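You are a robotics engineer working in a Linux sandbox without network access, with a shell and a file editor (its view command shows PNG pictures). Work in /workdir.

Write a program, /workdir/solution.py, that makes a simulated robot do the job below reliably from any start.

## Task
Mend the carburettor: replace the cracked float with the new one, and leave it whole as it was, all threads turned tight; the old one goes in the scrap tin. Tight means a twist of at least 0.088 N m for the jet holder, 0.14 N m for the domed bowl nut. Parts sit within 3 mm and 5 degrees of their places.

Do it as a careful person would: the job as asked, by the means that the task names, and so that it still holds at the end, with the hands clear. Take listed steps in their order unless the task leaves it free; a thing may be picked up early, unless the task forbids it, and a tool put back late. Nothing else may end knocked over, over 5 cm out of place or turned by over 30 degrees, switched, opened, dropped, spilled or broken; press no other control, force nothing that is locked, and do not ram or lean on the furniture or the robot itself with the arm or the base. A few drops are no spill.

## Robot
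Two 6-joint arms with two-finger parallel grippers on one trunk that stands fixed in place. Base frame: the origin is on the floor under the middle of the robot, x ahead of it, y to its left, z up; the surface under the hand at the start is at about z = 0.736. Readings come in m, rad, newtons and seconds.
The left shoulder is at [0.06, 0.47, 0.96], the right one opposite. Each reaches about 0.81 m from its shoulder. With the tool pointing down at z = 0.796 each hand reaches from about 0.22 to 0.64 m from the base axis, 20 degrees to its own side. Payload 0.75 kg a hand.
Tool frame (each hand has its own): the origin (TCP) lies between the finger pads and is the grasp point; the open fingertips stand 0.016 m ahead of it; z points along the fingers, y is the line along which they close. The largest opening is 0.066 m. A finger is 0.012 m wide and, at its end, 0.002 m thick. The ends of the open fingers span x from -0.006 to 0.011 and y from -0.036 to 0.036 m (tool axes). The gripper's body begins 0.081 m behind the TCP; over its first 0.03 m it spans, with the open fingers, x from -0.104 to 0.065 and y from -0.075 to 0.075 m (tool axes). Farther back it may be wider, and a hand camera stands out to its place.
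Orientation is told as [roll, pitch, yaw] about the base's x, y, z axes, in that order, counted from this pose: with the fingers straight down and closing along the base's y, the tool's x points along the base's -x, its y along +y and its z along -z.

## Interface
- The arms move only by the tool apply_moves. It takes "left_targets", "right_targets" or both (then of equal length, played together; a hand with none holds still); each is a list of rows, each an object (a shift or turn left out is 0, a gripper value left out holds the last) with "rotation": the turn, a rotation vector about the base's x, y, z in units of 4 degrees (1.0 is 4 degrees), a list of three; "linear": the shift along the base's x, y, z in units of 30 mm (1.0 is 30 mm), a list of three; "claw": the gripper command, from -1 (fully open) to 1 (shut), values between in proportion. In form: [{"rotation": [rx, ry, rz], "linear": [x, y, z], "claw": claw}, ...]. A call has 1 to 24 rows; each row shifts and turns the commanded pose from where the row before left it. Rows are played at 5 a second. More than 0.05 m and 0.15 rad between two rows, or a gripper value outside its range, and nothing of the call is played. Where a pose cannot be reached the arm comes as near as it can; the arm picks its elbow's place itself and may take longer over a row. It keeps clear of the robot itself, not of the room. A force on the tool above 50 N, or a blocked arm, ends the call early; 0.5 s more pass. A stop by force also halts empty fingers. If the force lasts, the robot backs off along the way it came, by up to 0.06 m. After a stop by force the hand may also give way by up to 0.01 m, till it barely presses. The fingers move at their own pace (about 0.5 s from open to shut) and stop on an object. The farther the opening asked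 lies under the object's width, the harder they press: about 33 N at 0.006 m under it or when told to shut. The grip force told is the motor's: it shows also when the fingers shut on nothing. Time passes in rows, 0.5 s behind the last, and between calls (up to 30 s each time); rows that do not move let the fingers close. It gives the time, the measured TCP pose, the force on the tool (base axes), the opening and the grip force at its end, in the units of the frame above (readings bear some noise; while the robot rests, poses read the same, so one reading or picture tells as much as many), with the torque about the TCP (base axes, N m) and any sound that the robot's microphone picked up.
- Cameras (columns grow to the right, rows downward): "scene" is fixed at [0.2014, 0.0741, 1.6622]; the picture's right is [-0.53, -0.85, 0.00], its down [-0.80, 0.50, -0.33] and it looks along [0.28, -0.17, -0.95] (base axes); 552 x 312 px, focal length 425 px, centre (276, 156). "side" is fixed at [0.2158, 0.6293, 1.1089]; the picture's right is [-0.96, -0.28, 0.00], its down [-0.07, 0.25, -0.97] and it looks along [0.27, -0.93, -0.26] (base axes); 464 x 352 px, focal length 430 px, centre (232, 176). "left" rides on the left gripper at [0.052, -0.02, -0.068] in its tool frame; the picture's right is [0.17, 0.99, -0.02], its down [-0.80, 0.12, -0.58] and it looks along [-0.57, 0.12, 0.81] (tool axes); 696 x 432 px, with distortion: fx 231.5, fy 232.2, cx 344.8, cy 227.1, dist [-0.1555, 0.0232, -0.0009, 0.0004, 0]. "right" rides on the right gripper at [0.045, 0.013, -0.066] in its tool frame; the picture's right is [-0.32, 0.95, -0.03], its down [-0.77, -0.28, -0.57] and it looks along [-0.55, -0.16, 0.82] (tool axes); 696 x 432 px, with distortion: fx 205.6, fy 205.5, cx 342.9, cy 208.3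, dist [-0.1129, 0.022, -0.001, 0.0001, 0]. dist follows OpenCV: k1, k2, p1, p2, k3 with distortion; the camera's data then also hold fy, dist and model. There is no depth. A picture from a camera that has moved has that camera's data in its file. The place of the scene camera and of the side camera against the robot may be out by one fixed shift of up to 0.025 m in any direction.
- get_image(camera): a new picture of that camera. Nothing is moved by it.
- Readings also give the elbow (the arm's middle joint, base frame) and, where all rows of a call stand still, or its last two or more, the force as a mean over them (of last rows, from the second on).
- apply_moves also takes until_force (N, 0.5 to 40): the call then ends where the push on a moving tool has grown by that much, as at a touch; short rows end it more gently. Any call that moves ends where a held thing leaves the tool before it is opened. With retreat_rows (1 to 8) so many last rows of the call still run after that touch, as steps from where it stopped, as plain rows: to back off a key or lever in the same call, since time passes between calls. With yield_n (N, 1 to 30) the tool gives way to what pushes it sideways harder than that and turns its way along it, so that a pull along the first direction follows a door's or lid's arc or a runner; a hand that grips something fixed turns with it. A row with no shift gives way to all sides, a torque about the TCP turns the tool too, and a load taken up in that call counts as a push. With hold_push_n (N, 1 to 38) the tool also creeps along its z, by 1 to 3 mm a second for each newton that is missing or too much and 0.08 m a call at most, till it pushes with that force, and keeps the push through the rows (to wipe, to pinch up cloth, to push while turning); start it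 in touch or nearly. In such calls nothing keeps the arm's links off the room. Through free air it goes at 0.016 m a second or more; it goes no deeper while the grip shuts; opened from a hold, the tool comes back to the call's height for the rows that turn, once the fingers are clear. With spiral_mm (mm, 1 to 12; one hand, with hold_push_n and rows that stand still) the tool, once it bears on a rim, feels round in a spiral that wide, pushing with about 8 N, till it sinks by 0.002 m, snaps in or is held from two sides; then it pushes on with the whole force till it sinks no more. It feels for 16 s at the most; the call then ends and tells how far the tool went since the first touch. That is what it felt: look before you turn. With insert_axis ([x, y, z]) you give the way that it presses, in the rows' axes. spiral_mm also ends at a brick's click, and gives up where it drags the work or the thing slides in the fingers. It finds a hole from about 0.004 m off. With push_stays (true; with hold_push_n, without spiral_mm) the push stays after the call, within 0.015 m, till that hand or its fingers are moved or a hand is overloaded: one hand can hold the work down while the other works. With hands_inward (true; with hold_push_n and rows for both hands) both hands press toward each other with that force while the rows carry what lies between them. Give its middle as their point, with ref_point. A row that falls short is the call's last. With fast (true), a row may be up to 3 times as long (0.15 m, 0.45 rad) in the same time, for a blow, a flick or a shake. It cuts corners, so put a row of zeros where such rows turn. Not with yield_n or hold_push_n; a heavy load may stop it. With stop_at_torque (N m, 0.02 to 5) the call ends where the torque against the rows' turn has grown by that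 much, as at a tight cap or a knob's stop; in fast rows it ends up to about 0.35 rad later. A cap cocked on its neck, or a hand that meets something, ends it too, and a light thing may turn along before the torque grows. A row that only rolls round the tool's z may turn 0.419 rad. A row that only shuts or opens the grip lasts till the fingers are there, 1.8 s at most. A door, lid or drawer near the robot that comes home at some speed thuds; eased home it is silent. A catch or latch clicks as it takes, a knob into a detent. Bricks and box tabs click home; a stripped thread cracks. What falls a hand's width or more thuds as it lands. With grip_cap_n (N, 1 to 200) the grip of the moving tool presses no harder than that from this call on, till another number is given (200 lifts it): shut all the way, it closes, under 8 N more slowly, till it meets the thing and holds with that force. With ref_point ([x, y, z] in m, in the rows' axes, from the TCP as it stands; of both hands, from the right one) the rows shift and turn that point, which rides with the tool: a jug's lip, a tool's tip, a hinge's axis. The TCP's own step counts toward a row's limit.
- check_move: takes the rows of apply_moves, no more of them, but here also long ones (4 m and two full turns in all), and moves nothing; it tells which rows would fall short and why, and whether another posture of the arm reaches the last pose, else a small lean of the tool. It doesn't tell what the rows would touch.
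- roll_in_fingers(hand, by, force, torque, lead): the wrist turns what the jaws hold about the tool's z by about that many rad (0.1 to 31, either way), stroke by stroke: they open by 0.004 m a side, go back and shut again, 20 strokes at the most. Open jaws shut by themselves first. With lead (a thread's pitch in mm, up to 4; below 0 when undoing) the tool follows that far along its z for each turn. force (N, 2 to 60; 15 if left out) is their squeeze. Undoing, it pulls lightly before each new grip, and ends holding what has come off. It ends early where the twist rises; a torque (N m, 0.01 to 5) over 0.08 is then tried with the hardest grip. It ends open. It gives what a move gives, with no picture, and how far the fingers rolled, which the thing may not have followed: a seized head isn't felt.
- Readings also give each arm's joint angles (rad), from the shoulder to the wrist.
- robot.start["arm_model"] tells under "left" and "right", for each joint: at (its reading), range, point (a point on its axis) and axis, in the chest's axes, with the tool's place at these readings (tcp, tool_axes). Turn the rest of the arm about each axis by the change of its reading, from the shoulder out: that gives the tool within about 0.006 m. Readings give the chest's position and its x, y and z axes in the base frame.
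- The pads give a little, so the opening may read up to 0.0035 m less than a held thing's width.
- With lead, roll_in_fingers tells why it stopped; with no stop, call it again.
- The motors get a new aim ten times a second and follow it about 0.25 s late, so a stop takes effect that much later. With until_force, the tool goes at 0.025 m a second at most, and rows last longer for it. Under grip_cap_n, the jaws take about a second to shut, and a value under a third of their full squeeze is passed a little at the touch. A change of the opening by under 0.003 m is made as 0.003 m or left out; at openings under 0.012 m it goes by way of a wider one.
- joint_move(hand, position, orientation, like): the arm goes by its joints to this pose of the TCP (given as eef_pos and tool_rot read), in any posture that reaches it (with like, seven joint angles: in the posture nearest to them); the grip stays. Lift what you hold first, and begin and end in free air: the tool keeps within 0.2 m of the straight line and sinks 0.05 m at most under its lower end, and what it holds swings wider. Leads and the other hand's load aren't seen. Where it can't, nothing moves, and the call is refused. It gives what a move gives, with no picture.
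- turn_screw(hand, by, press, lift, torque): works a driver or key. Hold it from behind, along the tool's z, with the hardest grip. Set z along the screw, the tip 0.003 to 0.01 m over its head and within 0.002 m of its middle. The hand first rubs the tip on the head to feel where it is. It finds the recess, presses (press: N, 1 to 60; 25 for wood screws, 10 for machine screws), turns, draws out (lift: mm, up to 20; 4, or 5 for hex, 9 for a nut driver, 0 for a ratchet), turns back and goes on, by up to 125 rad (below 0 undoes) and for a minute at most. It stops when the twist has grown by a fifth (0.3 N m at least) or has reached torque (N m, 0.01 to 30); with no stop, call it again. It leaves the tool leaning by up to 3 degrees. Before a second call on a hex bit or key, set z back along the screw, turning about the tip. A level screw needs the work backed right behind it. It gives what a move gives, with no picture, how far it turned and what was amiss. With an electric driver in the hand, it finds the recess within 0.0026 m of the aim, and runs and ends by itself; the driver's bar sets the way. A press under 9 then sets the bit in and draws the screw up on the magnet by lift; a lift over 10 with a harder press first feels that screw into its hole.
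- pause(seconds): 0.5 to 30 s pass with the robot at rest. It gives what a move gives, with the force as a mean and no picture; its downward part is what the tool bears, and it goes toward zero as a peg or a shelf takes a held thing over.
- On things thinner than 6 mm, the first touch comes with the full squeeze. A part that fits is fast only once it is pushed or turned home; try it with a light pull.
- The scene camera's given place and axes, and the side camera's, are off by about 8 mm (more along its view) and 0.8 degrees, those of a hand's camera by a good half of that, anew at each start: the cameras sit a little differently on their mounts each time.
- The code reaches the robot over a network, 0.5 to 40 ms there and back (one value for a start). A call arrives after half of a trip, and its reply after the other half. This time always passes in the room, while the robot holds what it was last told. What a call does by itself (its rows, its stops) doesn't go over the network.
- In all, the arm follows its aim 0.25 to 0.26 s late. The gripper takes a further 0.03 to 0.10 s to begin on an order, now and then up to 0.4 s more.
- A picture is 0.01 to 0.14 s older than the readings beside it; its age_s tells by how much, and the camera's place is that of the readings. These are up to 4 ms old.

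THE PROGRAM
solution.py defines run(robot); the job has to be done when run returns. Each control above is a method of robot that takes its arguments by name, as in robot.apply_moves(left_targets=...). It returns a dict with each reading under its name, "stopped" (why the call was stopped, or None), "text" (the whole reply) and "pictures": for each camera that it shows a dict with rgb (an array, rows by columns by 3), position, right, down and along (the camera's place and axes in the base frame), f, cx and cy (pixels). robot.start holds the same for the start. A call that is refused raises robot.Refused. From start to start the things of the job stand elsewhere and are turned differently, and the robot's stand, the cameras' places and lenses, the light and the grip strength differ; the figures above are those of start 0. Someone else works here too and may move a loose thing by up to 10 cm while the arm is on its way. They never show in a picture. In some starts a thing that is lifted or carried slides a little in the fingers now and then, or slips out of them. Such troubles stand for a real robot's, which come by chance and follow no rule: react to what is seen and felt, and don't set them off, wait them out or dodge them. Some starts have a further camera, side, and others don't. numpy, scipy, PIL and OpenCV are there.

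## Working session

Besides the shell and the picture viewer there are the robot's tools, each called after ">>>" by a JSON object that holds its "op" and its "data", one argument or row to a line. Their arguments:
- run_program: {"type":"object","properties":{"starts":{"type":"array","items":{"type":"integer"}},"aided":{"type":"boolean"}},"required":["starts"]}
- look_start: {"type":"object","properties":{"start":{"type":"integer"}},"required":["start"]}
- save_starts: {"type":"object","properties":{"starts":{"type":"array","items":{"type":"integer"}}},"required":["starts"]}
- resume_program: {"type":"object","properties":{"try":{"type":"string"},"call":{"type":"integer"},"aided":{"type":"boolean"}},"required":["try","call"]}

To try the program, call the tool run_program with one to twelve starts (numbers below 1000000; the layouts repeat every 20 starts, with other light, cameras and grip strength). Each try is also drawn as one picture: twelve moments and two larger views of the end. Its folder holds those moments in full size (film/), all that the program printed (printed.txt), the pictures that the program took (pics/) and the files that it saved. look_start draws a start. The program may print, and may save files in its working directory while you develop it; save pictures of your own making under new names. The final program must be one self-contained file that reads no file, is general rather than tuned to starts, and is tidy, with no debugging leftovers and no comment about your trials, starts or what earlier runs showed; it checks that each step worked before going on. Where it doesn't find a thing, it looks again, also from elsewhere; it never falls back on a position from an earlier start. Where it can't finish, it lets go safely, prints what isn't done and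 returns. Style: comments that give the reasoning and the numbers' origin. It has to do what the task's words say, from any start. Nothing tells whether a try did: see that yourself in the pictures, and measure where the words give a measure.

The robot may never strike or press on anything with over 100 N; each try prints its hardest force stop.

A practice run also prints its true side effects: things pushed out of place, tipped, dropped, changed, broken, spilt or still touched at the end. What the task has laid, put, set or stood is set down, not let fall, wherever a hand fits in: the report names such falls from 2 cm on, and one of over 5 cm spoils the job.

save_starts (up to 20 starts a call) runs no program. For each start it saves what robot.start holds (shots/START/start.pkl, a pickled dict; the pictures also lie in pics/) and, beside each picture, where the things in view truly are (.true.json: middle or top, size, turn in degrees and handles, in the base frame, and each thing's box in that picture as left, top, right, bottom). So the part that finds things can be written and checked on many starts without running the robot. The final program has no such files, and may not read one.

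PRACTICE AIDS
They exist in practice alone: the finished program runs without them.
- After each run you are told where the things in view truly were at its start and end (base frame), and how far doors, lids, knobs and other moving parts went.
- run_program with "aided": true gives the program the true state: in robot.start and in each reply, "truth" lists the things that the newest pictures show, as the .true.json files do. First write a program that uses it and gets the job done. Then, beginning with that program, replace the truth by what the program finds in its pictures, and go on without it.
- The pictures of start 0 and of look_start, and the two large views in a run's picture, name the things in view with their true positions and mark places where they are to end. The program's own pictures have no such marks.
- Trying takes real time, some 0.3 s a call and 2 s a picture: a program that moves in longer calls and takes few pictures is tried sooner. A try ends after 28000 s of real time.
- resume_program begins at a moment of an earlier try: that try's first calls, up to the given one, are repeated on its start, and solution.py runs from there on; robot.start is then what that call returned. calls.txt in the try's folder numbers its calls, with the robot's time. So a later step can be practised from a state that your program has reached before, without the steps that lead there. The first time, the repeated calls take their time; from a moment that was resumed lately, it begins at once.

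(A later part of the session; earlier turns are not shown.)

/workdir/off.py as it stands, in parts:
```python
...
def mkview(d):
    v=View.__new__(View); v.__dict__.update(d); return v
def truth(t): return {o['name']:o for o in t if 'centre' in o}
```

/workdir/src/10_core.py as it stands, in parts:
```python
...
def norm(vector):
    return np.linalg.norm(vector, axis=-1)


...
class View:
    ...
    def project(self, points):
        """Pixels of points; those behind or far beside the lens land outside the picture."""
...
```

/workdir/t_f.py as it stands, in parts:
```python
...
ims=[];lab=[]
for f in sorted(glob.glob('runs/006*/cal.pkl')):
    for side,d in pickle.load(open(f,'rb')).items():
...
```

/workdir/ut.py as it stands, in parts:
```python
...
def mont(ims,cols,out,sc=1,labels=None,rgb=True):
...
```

View /workdir/pics/a.png

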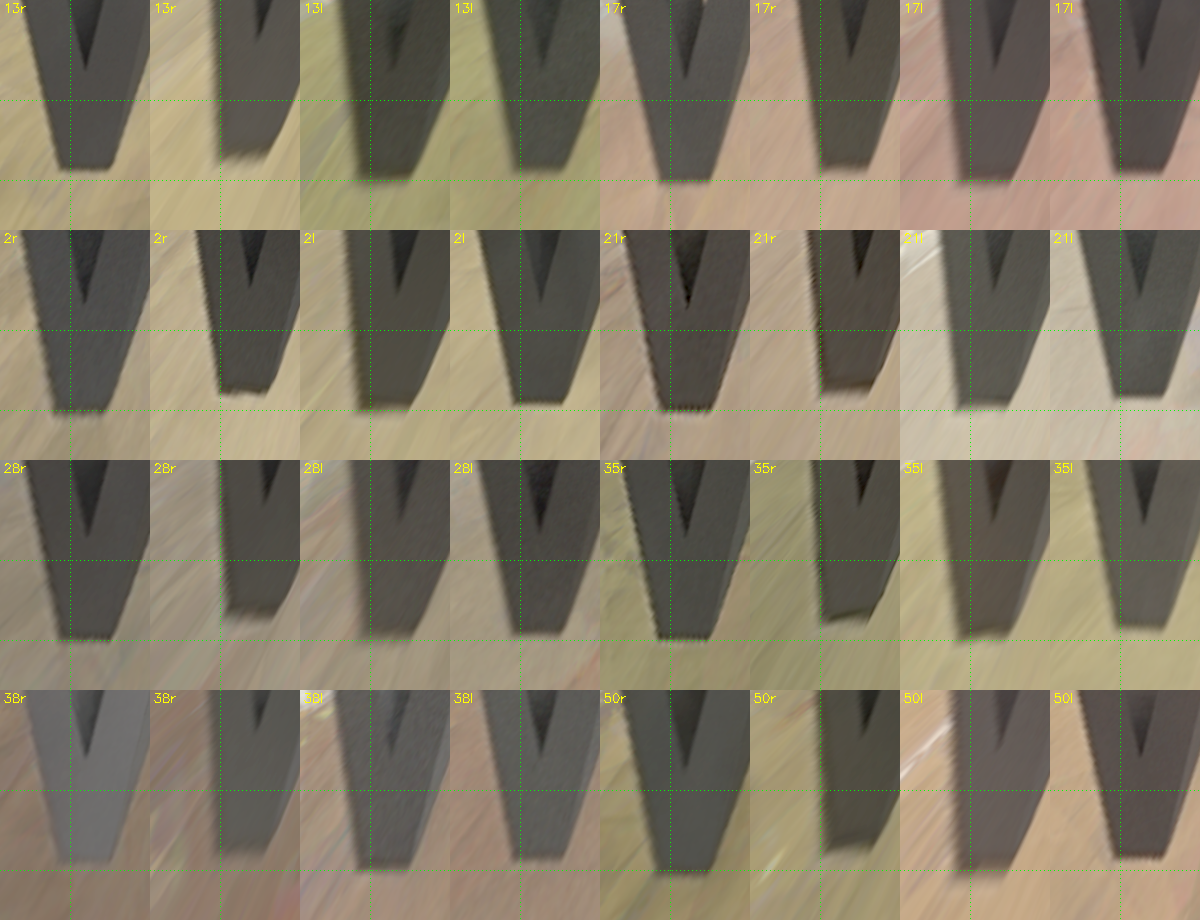

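```bash
cd /workdir && ls && wc -l src/*.py && cat src/10_core.py src/20_arm.py
```

```text
base.py
fitm.py
lib.py
mont.py
off.py
pics
runs
sfm.py
shots
solution.py
src
start0
t_cal.py
t_f.py
t_o.py
tab.py
ut.py
  120 src/10_core.py
  114 src/20_arm.py
  190 src/30_calib.py
  424 total
import itertools

import cv2
import numpy as np
from scipy import ndimage
from scipy.linalg import block_diag
from scipy.optimize import least_squares
from scipy.sparse import coo_matrix
from scipy.sparse.csgraph import connected_components
from scipy.spatial.transform import Rotation

UP = np.array([0.0, 0.0, 1.0])
FINGERS_DOWN = np.diag([-1.0, 1.0, -1.0])   # tool axes at roll = pitch = yaw = 0
MOVING = [0, 1, 3, 4, 5, 6]                 # the third of the seven listed joints is fixed
TIP = 0.016                                 # fingertips ahead of the TCP (robot's data)
FULL_OPENING = 0.066                        # robot's data
TABLE_ABOUT = 0.736                         # robot's data; only a first guess, the cameras measure it


class Trouble(Exception):
    """A step that could not be done, even after its retries."""


def turn(vector):
    return cv2.Rodrigues(np.asarray(vector, float))[0]


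def turn_between(start, end):
    return Rotation.from_matrix(end @ start.T).as_rotvec()


def norm(vector):
    return np.linalg.norm(vector, axis=-1)


def unit(vector):
    return vector / norm(vector)[..., None]


# ---------------------------------------------------------------- geometry

class Kinematics:
    """The chain described by robot.start["arm_model"], in the base frame."""

    def __init__(self, start, side):
        model = start["arm_model"][side]
        chest, chest_axes = np.array(start["chest position"]), np.array(start["chest axes"])
        self.rest = np.array(model["at"])[MOVING]
        self.limits = np.array(model["range"])[MOVING]
        self.points = chest + np.array(model["point"])[MOVING] @ chest_axes
        self.axes = unit(np.array(model["axis"])[MOVING] @ chest_axes)
        self.tcp = chest + np.array(model["tcp"]) @ chest_axes
        self.tool = Rotation.from_matrix((np.array(model["tool_axes"]) @ chest_axes).T).as_matrix()
        self.shoulder = self.points[1]

    def chain(self, q):
        """TCP position, tool axes and Jacobian at the joint angles q."""
        R, t, axes, points = np.eye(3), np.zeros(3), [], []
        for axis, point, angle in zip(self.axes, self.points, q - self.rest):
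            axes.append(R @ axis)
            points.append(R @ point + t)
            step = turn(axis * angle)
            t, R = t + R @ (point - step @ point), R @ step
        p, axes = R @ self.tcp + t, np.array(axes)
        return p, R @ self.tool, np.vstack([np.cross(axes, p - np.array(points)).T, axes.T])

    def pose(self, q):
        return self.chain(q)[:2]

    def solve(self, p, R, seed):
        """Joint angles nearest to seed for a pose, or None where it is out of reach."""
        q = np.array(seed, float)
        for _ in range(40):
            at, axes, J = self.chain(q)
            error = np.r_[p - at, turn_between(axes, R)]
            if np.abs(error).max() < 1e-6:
                return q
            step = np.linalg.solve(J.T @ J + 1e-6 * np.eye(6), J.T @ error)
            q += step * min(1.0, 0.4 / np.abs(step).max())
            q[2] = max(q[2], 0.01)          # the elbow never bends backwards
        return None


class View:
    """A picture with its camera's place (C) and axes (columns of R: right, down, along)."""

    def __init__(self, picture):
        self.rgb = picture["rgb"]
        self.K = np.array([[picture["f"], 0, picture["cx"]],
                           [0, picture.get("fy", picture["f"]), picture["cy"]], [0, 0, 1.0]])
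        self.dist = np.array(picture.get("dist", np.zeros(5)), float)
        self.C = np.array(picture["position"], float)
        axes = np.array([picture["right"], picture["down"], picture["along"]])
        self.R = Rotation.from_matrix(axes.T).as_matrix()

    def project(self, points):
        """Pixels of points; those behind or far beside the lens land outside the picture."""
        local = (np.asarray(points) - self.C) @ self.R
        depth = np.maximum(local[..., 2], 1e-4)
        x, y = local[..., 0] / depth, local[..., 1] / depth
        k1, k2, p1, p2, k3 = self.dist
        r2 = np.minimum(x * x + y * y, 9.0)
        gain = 1 + r2 * (k1 + r2 * (k2 + r2 * k3))
        u = x * gain + 2 * p1 * x * y + p2 * (r2 + 2 * x * x)
        v = y * gain + p1 * (r2 + 2 * y * y) + 2 * p2 * x * y
        pixels = np.stack([u, v], -1) * np.diag(self.K)[:2] + self.K[:2, 2]
        return np.where((r2 < 9.0)[..., None], pixels, -1000.0)

    def undistort(self, pixels):
        pixels = np.array(pixels, float).reshape(-1, 1, 2)
        return cv2.undistortPointsIter(pixels, self.K, self.dist, None, None, (3, 60, 1e-9))[:, 0]

    def rays(self, pixels):
        flat = self.undistort(pixels)
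        return unit(np.c_[flat, np.ones(len(flat))] @ self.R.T)

    def on_level(self, pixels, z):
        rays = self.rays(pixels)
        return self.C + rays * (z - self.C[2]) / rays[:, 2:]


# ---------------------------------------------------------------- one arm

class Arm:
    """One arm, moved in joint space so that each joint's friction can be allowed for.

    q, p and R are the true joint angles and tool pose: the readings plus the calibrated offsets.
    """

    # How far each joint trails its aim (rad): half the hysteresis seen when it is swept to and fro.
    PLAY = np.array([0.003, 0.014, 0.006, 0.003, 0.002, 0.002])
    # Joint travel (rad) that counts as one unit of cost in a fine correction; the sticky shoulder is spared.
    EASE = np.array([0.02, 0.004, 0.02, 0.008, 0.012, 0.03])

    def __init__(self, robot, side):
        self.robot, self.side = robot, side
        self.kin = Kinematics(robot.start, side)
        self.offsets = np.zeros(6)
        self.take(robot.start)
        self.aim = self.q.copy()            # what the motors are told, as joint angles
        self.slack = np.zeros(6)            # -1..1: on which side of its play each joint stands
        camera = View(robot.start["pictures"][side])
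        self.mount = self.R.T @ (camera.C - self.p), self.R.T @ camera.R

    def take(self, reply):
        """Keep the readings of a reply."""
        read = {key[len(self.side) + 1:]: value for key, value in reply.items()
                if key.startswith(self.side + "_")}
        coarse = np.array(read["joint angles"])[MOVING]
        # The pose is told to 0.1 mm, finer than the joint angles are.
        axes = Rotation.from_euler("xyz", read["tool_rot"]).as_matrix() @ FINGERS_DOWN
        fine = self.kin.solve(np.array(read["eef_pos"]), axes, coarse)
        self.motors = coarse if fine is None else fine
        self.q = self.motors + self.offsets
        self.p, self.R = self.kin.pose(self.q)
        self.width, self.squeeze = read["gripper_width"], read["grip_force"]
        self.force, self.moment = np.array(read["contact_force"]), np.array(read["moment"])
        self.reply = reply
        return reply

    def play(self, aims, opening=None, rest=1, **options):
        """Play one row for each aim (joint angles), then rest rows."""
        rows, (p, R) = [], self.kin.pose(self.aim)
        for aim in aims:
            p_next, R_next = self.kin.pose(aim)
            shift, rotation = p_next - p, turn_between(R, R_next)
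            pure_roll = norm(shift) < 1e-3 and norm(np.cross(rotation, R[:, 2])) < 1e-3
            parts = int(max(norm(shift) / 0.048, norm(rotation) / (0.41 if pure_roll else 0.145))) + 1
            rows += [{"linear": (shift / parts / 0.03).tolist(),
                      "rotation": (np.degrees(rotation) / parts / 4).tolist()} for _ in range(parts)]
            p, R = p_next, R_next
        rows += [{"linear": [0, 0, 0]} for _ in range(rest)]
        if opening is not None:
            rows[0]["claw"] = float(np.clip(1 - 2 * opening / FULL_OPENING, -1, 1))
        lag = self.aim - self.motors
        for first in range(0, len(rows), 24):
            targets = {self.side + "_targets": rows[first:first + 24]}
            if self.take(self.robot.apply_moves(**targets, **options))["stopped"]:
                self.aim = self.motors + lag
                return self.reply["stopped"]
        if len(aims):
            self.aim = aims[-1]
        return None

    def follow(self, path, **options):
        """Go through true joint angles; a joint that reverses first gets its play taken up."""
        aims, aim, last = [], self.aim, self.q
        for q in path:
            slack = np.clip(self.slack + (q - last) / (0.6 * self.PLAY), -1, 1)
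            aim = aim + (q - last) + self.PLAY * (slack - self.slack)
            aims.append(aim)
            last, self.slack = q, slack
        return self.play(aims, **options)

    def glide(self, p, R, pace=0.03, **options):
        """Go in a straight line, pace metres a row."""
        shift, rotation = p - self.p, turn_between(self.R, R)
        steps = int(max(norm(shift) / pace, norm(rotation) / 0.13)) + 1
        path = [self.q]
        for part in np.arange(1, steps + 1) / steps:
            path.append(self.kin.solve(self.p + part * shift, turn(part * rotation) @ self.R, path[-1]))
            if path[-1] is None:
                raise Trouble("the %s arm cannot reach %s" % (self.side, np.round(p, 3)))
        return self.follow(path[1:], **options)

    def nudge(self, shift, rotation, **options):
        """One small correction that puts position before orientation (0.2 mm weighs as 0.25 degrees)."""
        weight = np.repeat([1 / 0.0002, 1 / 0.0044], 3)
        J = self.kin.chain(self.q)[2] * weight[:, None]
        step = np.linalg.solve(J.T @ J + np.diag(self.EASE ** -2), J.T @ (np.r_[shift, rotation] * weight))
        self.slack = np.clip(self.slack + step / self.PLAY, -1, 1)
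        return self.play([self.aim + step], **options)

    def settle(self, p, R, within=0.0005, tries=14):
        """Correct until the TCP is within that distance and the tool within 0.6 degrees."""
        for n in range(tries):
            shift, rotation = p - self.p, turn_between(self.R, R)
            if norm(shift) < within and norm(rotation) < max(0.01, 8 * within):
                return n
            self.nudge(shift, 0.7 * rotation)
        return -1

    def attitude(self, place, spin=0.0, lean=0.0, sway=0.0):
        """Tool axes over a place: at spin 0 the fingers close across the arm; lean points them outward."""
        outward = unit((place - self.kin.shoulder) * [1, 1, 0])
        heading = np.arctan2(outward[1], outward[0])
        return turn(lean * np.cross(outward, UP) + sway * outward) @ turn(UP * (heading + spin)) @ FINGERS_DOWN

    def look(self):
        view = View(self.robot.get_image(camera=self.side)["pictures"][self.side])
        view.motors, view.width = self.motors, self.width
        view.C, view.R = self.p + self.R @ self.mount[0], self.R @ self.mount[1]
        return view
```

```bash
cd /workdir && cat src/30_calib.py off.py ut.py t_cal.py && cat solution.py | tail -80
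```

```text
# ---------------------------------------------------------------- self-calibration

def finger_mask(views):
    """The fingers ride with the camera: they are what stays dark in most of its views."""
    brightness = np.percentile([view.rgb.max(2) for view in views], 60, axis=0)
    dark = brightness < 0.5 * np.percentile(brightness, 75)
    return ndimage.binary_dilation(ndimage.binary_closing(dark, iterations=4) | dark, iterations=5)


def feature_tracks(views, fingers):
    """View number, point number and undistorted place of SIFT points that three or more views agree on."""
    sift = cv2.SIFT_create(1500, contrastThreshold=0.006, edgeThreshold=12, enable_precise_upscale=True)
    places, looks = [], []
    for view in views:
        grey = cv2.cvtColor(view.rgb, cv2.COLOR_RGB2GRAY)
        keys, descriptors = sift.detectAndCompute(grey, (~fingers).astype(np.uint8))
        places.append(view.undistort([key.pt for key in keys]))
        looks.append(np.sqrt(descriptors / descriptors.sum(1, keepdims=True)))
    first = np.cumsum([0] + [len(flat) for flat in places])
    links = []
    for i, j in itertools.combinations(range(len(views)), 2):
        gap = 1 - looks[i] @ looks[j].T
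        nearest = np.partition(gap, 1, axis=1)
        a = np.flatnonzero(nearest[:, 0] < 0.62 * nearest[:, 1])      # Lowe's ratio, squared
        b = gap[a].argmin(1)
        if len(a) >= 20:
            _, fits = cv2.findEssentialMat(places[i][a], places[j][b], np.eye(3), cv2.RANSAC, 0.99, 0.004)
            if fits is not None and fits.sum() >= 16:
                links += zip(first[i] + a[fits[:, 0] > 0], first[j] + b[fits[:, 0] > 0])
    if len(links) < 200:
        raise Trouble("the hand camera shows too little detail to calibrate the arm")
    graph = coo_matrix((np.ones(len(links)), tuple(np.array(links).T)), shape=(first[-1],) * 2)
    track = connected_components(graph, directed=False)[1]
    seen_in = np.repeat(np.arange(len(views)), np.diff(first))
    counts = np.zeros((track.max() + 1, len(views)))
    np.add.at(counts, (track, seen_in), 1)
    keep = ((counts.sum(1) >= 3) & (counts.max(1) == 1))[track]
    return seen_in[keep], np.unique(track[keep], return_inverse=True)[1], np.vstack(places)[keep]


def meet(origins, rays, groups):
    """For each group of rays, the point nearest to all of them."""
    across = np.eye(3) - rays[:, :, None] * rays[:, None, :]
    A, b = np.zeros((groups.max() + 1, 3, 3)) + 1e-9 * np.eye(3), np.zeros((groups.max() + 1, 3, 1))
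    np.add.at(A, groups, across)
    np.add.at(b, groups, across @ origins[:, :, None])
    return np.linalg.solve(A, b)[:, :, 0]


class Landmarks:
    """Feature points seen in several views, and what they say about the cameras' poses."""

    def __init__(self, views, fingers):
        self.views = views
        cam, point, flat = feature_tracks(views, fingers)
        C, R = np.array([v.C for v in views])[cam], np.array([v.R for v in views])[cam]
        rays = unit(np.einsum("nij,nj->ni", R, np.c_[flat, np.ones(len(flat))]))
        sight = meet(C, rays, point)[point] - C
        # Keep points 0.12 to 0.9 m away whose rays meet within the 6 degrees that the readings may be off.
        odd = (np.sum(unit(sight) * rays, 1) < np.cos(0.1)) | (norm(sight) < 0.12) | (norm(sight) > 0.9)
        keep = np.bincount(point, odd)[point] == 0
        self.cam, self.flat = cam[keep], flat[keep]
        self.point = np.unique(point[keep], return_inverse=True)[1]
        self.X = meet(C[keep], rays[keep], self.point)

    def equations(self, tolerance):
        """Normal equations in each camera's shift and turn, the points eliminated (Schur complement)."""
        views, cam, point, n = self.views, self.cam, self.point, len(self.views)
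        C, R = np.array([v.C for v in views])[cam], np.array([v.R for v in views])[cam]
        to_pixels = views[0].K[0, 0] / (1 + 0.25 * np.sum(self.flat ** 2, 1))     # the lens shrinks the rim
        for _ in range(3):                                  # the points follow the cameras first
            sight = self.X[point] - C
            local = np.einsum("nji,nj->ni", R, sight)
            seen = local[:, :2] / local[:, 2:]
            miss = (seen - self.flat) * to_pixels[:, None]
            weight = 1 / 0.3 / np.hypot(1, norm(miss) / tolerance)                # SIFT is good to 0.3 px
            lens = np.dstack([np.tile(np.eye(2), (len(cam), 1, 1)), -seen])
            JX = lens @ R.transpose(0, 2, 1) * (weight * to_pixels / local[:, 2])[:, None, None]
            JC = np.dstack([-JX, np.cross(JX, sight[:, None])])
            r = (miss * weight[:, None])[:, :, None]
            U, gC = np.zeros((n, 6, 6)), np.zeros((n, 6, 1))
            V, gX = np.zeros((len(self.X), 3, 3)) + 100 * np.eye(3), np.zeros((len(self.X), 3, 1))
            for total, index, A, B in ((U, cam, JC, JC), (gC, cam, JC, r), (V, point, JX, JX), (gX, point, JX, r)):
                np.add.at(total, index, A.transpose(0, 2, 1) @ B)
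            self.X = self.X - np.linalg.solve(V, gX)[:, :, 0]
        self.miss = np.median(norm(miss))
        W = np.zeros((len(self.X), n, 6, 3))
        W[point, cam] = JC.transpose(0, 2, 1) @ JX
        W = W.reshape(len(self.X), 6 * n, 3)
        WV = W @ np.linalg.inv(V)
        return block_diag(*U) - np.tensordot(WV, W, ([0, 2], [0, 2])), gC.ravel() - (WV @ gX).sum(0)[:, 0]


def level_grid(low, high, step, z):
    """Points of a level plane; rows run along x and columns along y."""
    x, y = np.meshgrid(np.arange(low[0], high[0], step), np.arange(low[1], high[1], step), indexing="ij")
    return np.dstack([x, y, np.full_like(x, z)])


def blur(image, sigma):
    return cv2.GaussianBlur(np.asarray(image, np.float32), (0, 0), sigma)


def grain(views, fingers, grid):
    """Each view's wood grain laid onto a level grid, the others' mean, and how well the two agree locally."""
    def near(image):
        return cv2.blur(image, (17, 17))

    layers = []
    for view in views:
        pixels = view.project(grid).astype(np.float32)
        shade = np.log(cv2.remap(cv2.cvtColor(view.rgb, cv2.COLOR_RGB2GRAY), pixels, None, cv2.INTER_LINEAR) + 5.0)
        free = cv2.erode(cv2.remap((~fingers).astype(np.uint8), pixels, None, cv2.INTER_NEAREST), np.ones((9, 9)))
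        fine = (blur(shade, 0.8) - blur(shade, 2.2)) * free          # leaves out the arm's soft shadows
        layers.append(fine / np.sqrt(near(fine * fine) + 1e-6))
    layers = np.array(layers)
    others = (layers.sum(0) - layers) / np.maximum((layers != 0).sum(0) - 1, 1).astype(np.float32)
    agreement = [near(a * b) / np.sqrt(near(a * a) * near(b * b) + 0.01) * (a != 0) for a, b in zip(layers, others)]
    return layers, others, np.array(agreement)


def grain_equations(views, fingers, grid):
    """Normal equations in each camera's shift and turn that bring the table's grain to match."""
    layers, others, agreement = grain(views, fingers, grid)
    weights = np.clip((agreement - 0.45) / 0.35, 0, 1) / 5          # about 5 cells share one sample of noise
    used = (weights > 0).sum(0) >= 2
    weights, residuals, J = weights[:, used], layers[:, used], []
    residuals = residuals - (weights * residuals).sum(0) / weights.sum(0)
    for view, other in zip(views, others):
        sight = grid[used] - view.C
        slope = np.dstack(np.gradient(other, grid[1, 0, 0] - grid[0, 0, 0]))[used]
        push = np.c_[slope, -np.sum(slope * sight[:, :2], 1) / sight[:, 2]]
        J.append(-np.c_[push, np.cross(sight, push)])
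    weighted = [j * w[:, None] for j, w in zip(J, weights)]
    shared = np.hstack(weighted) / np.sqrt(weights.sum(0))[:, None]
    H = block_diag(*[a.T @ j for a, j in zip(weighted, J)]) - shared.T @ shared
    return H, np.concatenate([r @ a for a, r in zip(weighted, residuals)])


def calibrate(arm, views):
    """Find the joints' zero offsets, the camera's mount and the table's height from one hand's views.

    The unknowns x are 6 offsets, the mount's shift and turn, the table's height and, for each view,
    a small shift and turn that stand for the readings' noise. Their spreads follow the robot's data.
    Feature points (mostly on the leaflet) tie the views together; the level table gives the vertical.
    """
    n, fingers = len(views), finger_mask(views)
    spread = np.r_[0.003, 0.02, 0.02, [0.06] * 3, [0.006] * 6, 10, ([2e-4] * 3 + [8e-4] * 3) * n]
    x = np.zeros(len(spread))
    places = np.array([view.C[:2] for view in views])
    corners = places.min(0) - [0.02, 0.15], places.max(0) + [0.28, 0.15]

    def mount(x):
        return arm.mount[0] + x[6:9], turn(x[9:12]) @ arm.mount[1]

    def cameras(x):
        place, axes = mount(x)
        poses = [(*arm.kin.pose(view.motors + x[:6]), e) for view, e in zip(views, x[13:].reshape(n, 6))]
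        return (np.array([p + R @ place + e[:3] for p, R, e in poses]),
                np.array([turn(e[3:]) @ R @ axes for p, R, e in poses]))

    def match(z):
        return np.maximum(grain(views, fingers, level_grid(*corners, 0.003, z))[2] - 0.4, 0).sum()

    landmarks = Landmarks(views, fingers)
    for sweep in range(26):
        C, R = cameras(x)
        for view, place, axes in zip(views, C, R):
            view.C, view.R = place, axes
        M = np.c_[np.zeros((6 * n, 13)), np.eye(6 * n)]         # how the cameras move with x
        for k in range(12):
            C2, R2 = cameras(x + 1e-5 * (np.arange(len(x)) == k))
            M[:, k] = np.c_[C2 - C, Rotation.from_matrix(R2 @ R.transpose(0, 2, 1)).as_rotvec()].ravel() / 1e-5
        H, g = landmarks.equations(max(0.4, 8 * 0.7 ** sweep))  # the tolerance for outliers narrows
        H, g = M.T @ H @ M + np.diag(spread ** -2.0), g @ M + x / spread ** 2
        if sweep == 12:
            x[12] = max(TABLE_ABOUT + np.arange(-0.036, 0.041, 0.004), key=match)
        if sweep >= 12:
            M[2::6, 12] = -1                                    # a higher table is the same as lower cameras
            H_table, g_table = grain_equations(views, fingers, level_grid(*corners, 0.002, x[12]))
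            H, g = H + M.T @ H_table @ M, g + g_table @ M
        x = x - np.linalg.solve(H, g)
        DEV.sweep(sweep, x, H)  #dev
    DEV.calibrated(arm, x, landmarks, H)  #dev
    if landmarks.miss > 0.8:
        raise Trouble("the calibration of the %s arm does not fit its pictures" % arm.side)
    arm.offsets, arm.mount, arm.table, arm.fingers = x[:6], mount(x), x[12], fingers
    arm.take(arm.reply)

import glob,pickle,sys,time,types
src=''.join(open(f).read() for f in sorted(glob.glob('/workdir/src/*.py')))
class _D:
    def __getattr__(s,k): return lambda *a,**k:None
DEV=_D()
exec(compile(src,'SRC','exec'))
from ut import *
np.set_printoptions(suppress=True,linewidth=200,precision=2)
def mkview(d):
    v=View.__new__(View); v.__dict__.update(d); return v
def truth(t): return {o['name']:o for o in t if 'centre' in o}
import cv2,numpy as np
def mont(ims,cols,out,sc=1,labels=None,rgb=True):
    o=[]
    for k,im in enumerate(ims):
        im=np.clip(im,0,255).astype(np.uint8)
        if im.ndim==2: im=np.dstack([im]*3)
        im=np.ascontiguousarray(im[:,:,::-1] if rgb else im)
        if sc!=1: im=cv2.resize(im,None,fx=sc,fy=sc,interpolation=cv2.INTER_CUBIC if sc>1 else cv2.INTER_AREA)
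        if labels is not None: cv2.putText(im,str(labels[k]),(3,12),0,0.42,(0,255,255),1)
        o.append(im)
    H=max(i.shape[0] for i in o); W=max(i.shape[1] for i in o)
    M=np.zeros(((len(o)+cols-1)//cols*H,cols*W,3),np.uint8)
    for k,i in enumerate(o): M[k//cols*H:k//cols*H+i.shape[0],k%cols*W:k%cols*W+i.shape[1]]=i
    cv2.imwrite(out,M)
def plot(series,W=1300,H=200,title=''):
    im=np.full((H,W,3),255,np.uint8); S=[np.asarray(s,float) for s in series]
    lo=min(np.nanmin(s) for s in S); hi=max(np.nanmax(s) for s in S)+1e-9
    cols=[(0,0,0),(220,0,0),(0,150,0),(0,0,220),(200,120,0),(150,0,150)]
    for s,c in zip(S,cols):
        p=np.c_[50+np.arange(len(s))/max(1,len(s)-1)*(W-55),H-6-(s-lo)/(hi-lo)*(H-12)]
        cv2.polylines(im,[(p*16).astype(np.int32)],False,c,1,cv2.LINE_AA,4)
    cv2.putText(im,'%.1f'%hi,(0,14),0,.4,(0,0,0)); cv2.putText(im,'%.1f'%lo,(0,H-4),0,.4,(0,0,0)); cv2.putText(im,title,(0,H//2),0,.4,(0,0,0)); im[-1]=180
    return im
import off; from off import *
def cb(arm,x,L,H): print(arm.side[0],len(L.X),'med %.2f'%L.miss,'dq',(x[:6]*1e3).round(),'m',(x[6:12]*1e3).round(1),'zt %.4f'%x[12],'sd',(np.diag(np.linalg.inv(H))[[3,4,6,7,8,12]]**.5*1e3).round(1),end=' ')
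off.DEV.calibrated=cb
for f in sorted(glob.glob('runs/006*/log.pkl')):
    d=pickle.load(open(f,'rb')); print(f,truth(d['start']['truth'])['carburettor body']['foot_top_z']); out={}
    for side in ('right','left'):
        a=Arm(types.SimpleNamespace(start=d['start']),side); V=[mkview(v) for v in d['views'][side]]
        t=time.time(); calibrate(a,V[:12]); print('%.0fs'%(time.time()-t))
        for v in V[12:]:
            p,R=a.kin.pose(v.motors+a.offsets); v.C,v.R=p+R@a.mount[0],R@a.mount[1]
        out[side]=dict(views=[v.__dict__ for v in V],offsets=a.offsets,mount=a.mount,zt=a.table,fingers=a.fingers)
    pickle.dump(out,open(f.replace('log','cal'),'wb'))
        lag = self.aim - self.motors
        for first in range(0, len(rows), 24):
            targets = {self.side + "_targets": rows[first:first + 24]}
            if self.take(self.robot.apply_moves(**targets, **options))["stopped"]:
                self.aim = self.motors + lag
                return self.reply["stopped"]
        if len(aims):
            self.aim = aims[-1]
        return None

    def follow(self, path, **options):
        """Go through true joint angles; a joint that reverses first gets its play taken up."""
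        aims, aim, last = [], self.aim, self.q
        for q in path:
            slack = np.clip(self.slack + (q - last) / (0.6 * self.PLAY), -1, 1)
            aim = aim + (q - last) + self.PLAY * (slack - self.slack)
            aims.append(aim)
            last, self.slack = q, slack
        return self.play(aims, **options)

    def glide(self, p, R, pace=0.03, **options):
        """Go in a straight line, pace metres a row."""
        shift, rotation = p - self.p, turn_between(self.R, R)
        steps = int(max(norm(shift) / pace, norm(rotation) / 0.13)) + 1
        path = [self.q]
        for part in np.arange(1, steps + 1) / steps:
            path.append(self.kin.solve(self.p + part * shift, turn(part * rotation) @ self.R, path[-1]))
            if path[-1] is None:
                raise Trouble("the %s arm cannot reach %s" % (self.side, np.round(p, 3)))
        return self.follow(path[1:], **options)

    def nudge(self, shift, rotation, **options):
        """One small correction that puts position before orientation (0.2 mm weighs as 0.25 degrees)."""
        weight = np.repeat([1 / 0.0002, 1 / 0.0044], 3)
        J = self.kin.chain(self.q)[2] * weight[:, None]
        step = np.linalg.solve(J.T @ J + np.diag(self.EASE ** -2), J.T @ (np.r_[shift, rotation] * weight))
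        self.slack = np.clip(self.slack + step / self.PLAY, -1, 1)
        return self.play([self.aim + step], **options)

    def settle(self, p, R, within=0.0005, tries=14):
        """Correct until the TCP is within that distance and the tool within 0.6 degrees."""
        for n in range(tries):
            shift, rotation = p - self.p, turn_between(self.R, R)
            if norm(shift) < within and norm(rotation) < max(0.01, 8 * within):
                return n
            self.nudge(shift, 0.7 * rotation)
        return -1

    def attitude(self, place, spin=0.0, lean=0.0, sway=0.0):
        """Tool axes over a place: at spin 0 the fingers close across the arm; lean points them outward."""
        outward = unit((place - self.kin.shoulder) * [1, 1, 0])
        heading = np.arctan2(outward[1], outward[0])
        return turn(lean * np.cross(outward, UP) + sway * outward) @ turn(UP * (heading + spin)) @ FINGERS_DOWN

    def look(self):
        view = View(self.robot.get_image(camera=self.side)["pictures"][self.side])
        view.motors, view.width = self.motors, self.width
        view.C, view.R = self.p + self.R @ self.mount[0], self.R @ self.mount[1]
        return view

import pickle,sys
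def run(robot):
    a=Arm(robot,'right'); out={}; rng=np.random.default_rng(int(a.p[0]*1e4))
    for r,z in ((.576,.89),(.53,.9),(.46,.87),(.38,.80),(.56,.80)):
        for pol in range(7):
            p=np.array([.06+r,-.47,z]); R=a.attitude(p)
            a.glide(p+[-.04,.05,.03],R); a.glide(p,R); L=[]
            for i in range(22):
                e,er=p-a.p,turn_between(a.R,R); L.append(np.r_[e,er,a.aim,a.q,a.force])
                pa,Ra=a.kin.pose(a.aim); dz=er*max(0,1-.008/norm(er))
                if pol==0: a.play([a.kin.solve(pa+e*[.5,.5,.4],turn(.5*er)@Ra,a.aim)])
                if pol==1: a.play([a.kin.solve(pa+e*[.6,.6,.4],turn(dz)@Ra,a.aim)],rest=4)
                if pol==2: a.nudge(.5*e,.4*er)
                if pol==3: a.nudge(e*[.6,.6,.4],dz)
                if pol==4: a.nudge(e*[.6,.6,.4],dz,rest=4)
                if pol==5: a.nudge(e*[.3,.3,.25],dz,rest=4)
                if pol==6:
                    q=a.kin.solve(pa+e*[.6,.6,.4],turn(dz)@Ra,a.aim); a.play([a.aim+(q-a.aim)*k/5 for k in range(1,6)],rest=2)
            out[r,z,pol]=np.array(L)
    pickle.dump(out,open('log.pkl','wb'))
```

View /workdir/start0/pics/000_scene.png

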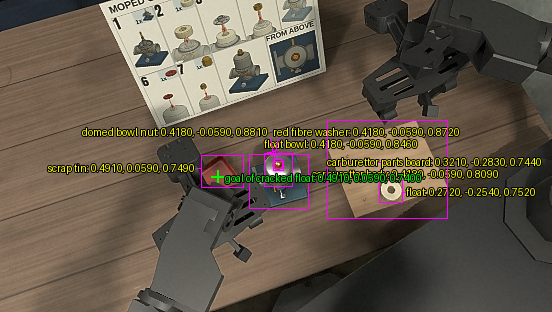

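```bash
cd /workdir && cat > t_v.py <<'EOF'
from off import *
d=pickle.load(open('runs/006_start21/cal.pkl','rb'))
V=[mkview(v) for v in d['right']['views']]
mont([V[i].rgb for i in (8,14,15,16)],2,'/tmp/a.png')
EOF
python3 t_v.py; python3 - <<'EOF'
import pickle
d=pickle.load(open('/workdir/shots/0/start.pkl','rb'))
print(d.keys()); print(d['arm_model']['right'])
EOF
```

```text
dict_keys(['stopped', 'text', 'clock', 'left_eef_pos', 'left_tool_rot', 'left_contact_force', 'left_moment', 'left_gripper_width', 'left_grip_force', 'left_joint angles', 'left_elbow', 'right_eef_pos', 'right_tool_rot', 'right_contact_force', 'right_moment', 'right_gripper_width', 'right_grip_force', 'right_joint angles', 'right_elbow', 'chest position', 'chest axes', 'pictures', 'arm_model'])
{'at': [0.68714, 0.04416, 0.0, 1.54147, -0.00087, 1.5701, 0.68557], 'range': [[-3.05433, 3.05433], [-1.81514, 1.22173], [0.0, 0.0], [0.03491, 3.10669], [-3.05433, 3.05433], [-1.8326, 2.19911], [-3.05433, 3.05433]], 'point': [[0.06, -0.47, -0.048], [0.06, -0.47, 0.0], [0.06, -0.47, 0.0], [0.1162, -0.4238, 0.2971], [0.2708, -0.297, 0.2941], [0.3481, -0.2336, 0.2926], [0.347, -0.2346, 0.1879]], 'axis': [[0.0, 0.0, 1.0], [-0.6344, 0.773, 0.0], [0.0, 0.0, 0.0], [-0.6344, 0.773, 0.0], [0.7729, 0.6343, -0.0148], [-0.6344, 0.773, -0.0008], [-0.0105, -0.0097, -0.9999]], 'slides': [False, False, False, False, False, False, False], 'tcp': [0.3461, -0.2355, 0.0929], 'tool_axes': [[-1.0, -0.0008, 0.0097], [-0.0009, 1.0, -0.0096], [-0.0097, -0.0097, -0.9999]]}
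```

View /tmp/a.png

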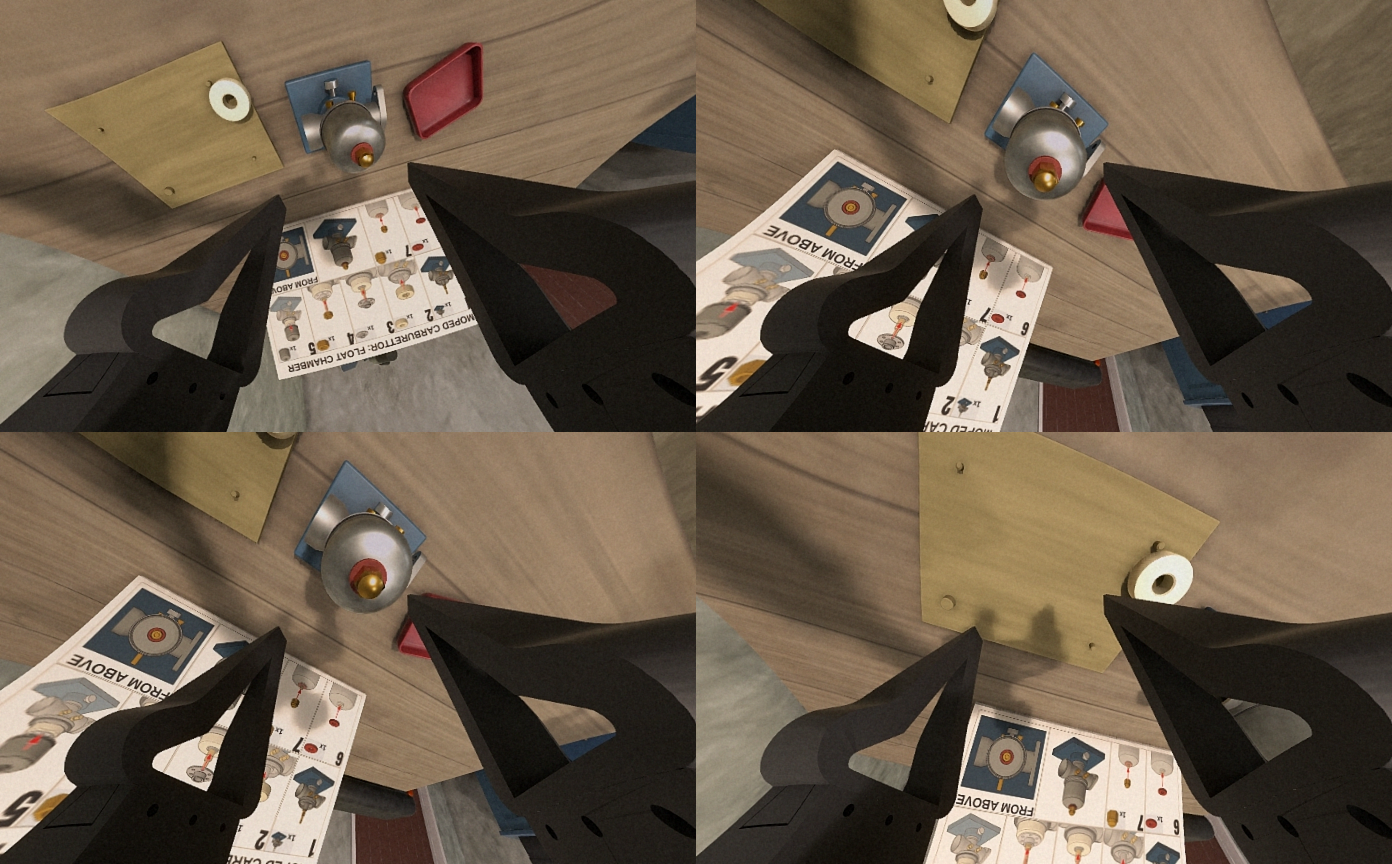

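```bash
cd /workdir && cat > t_v.py <<'EOF'
from off import *
ims=[];lab=[]
for f in sorted(glob.glob('runs/006*/cal.pkl')):
    d=pickle.load(open(f,'rb')); T=truth(pickle.load(open(f.replace('cal','log'),'rb'))['start']['truth'])
    for side in ('right','left'):
        V=[mkview(v) for v in d[side]['views']]
        if len(V)<16: continue
        v=V[15]; c=v.project(np.array(T['red fibre washer']['centre']))
        if not(0<c[0]<696 and 0<c[1]<432): continue
        ims.append(cv2.getRectSubPix(v.rgb,(110,110),tuple(map(float,c)))); lab.append(f[14:17]+side+' %.0f'%(1e3*norm(v.C-T['red fibre washer']['centre'])))
mont(ims,5,'/tmp/a.png',2.7,lab)
EOF
python3 t_v.py
```

```text
(no output)
```

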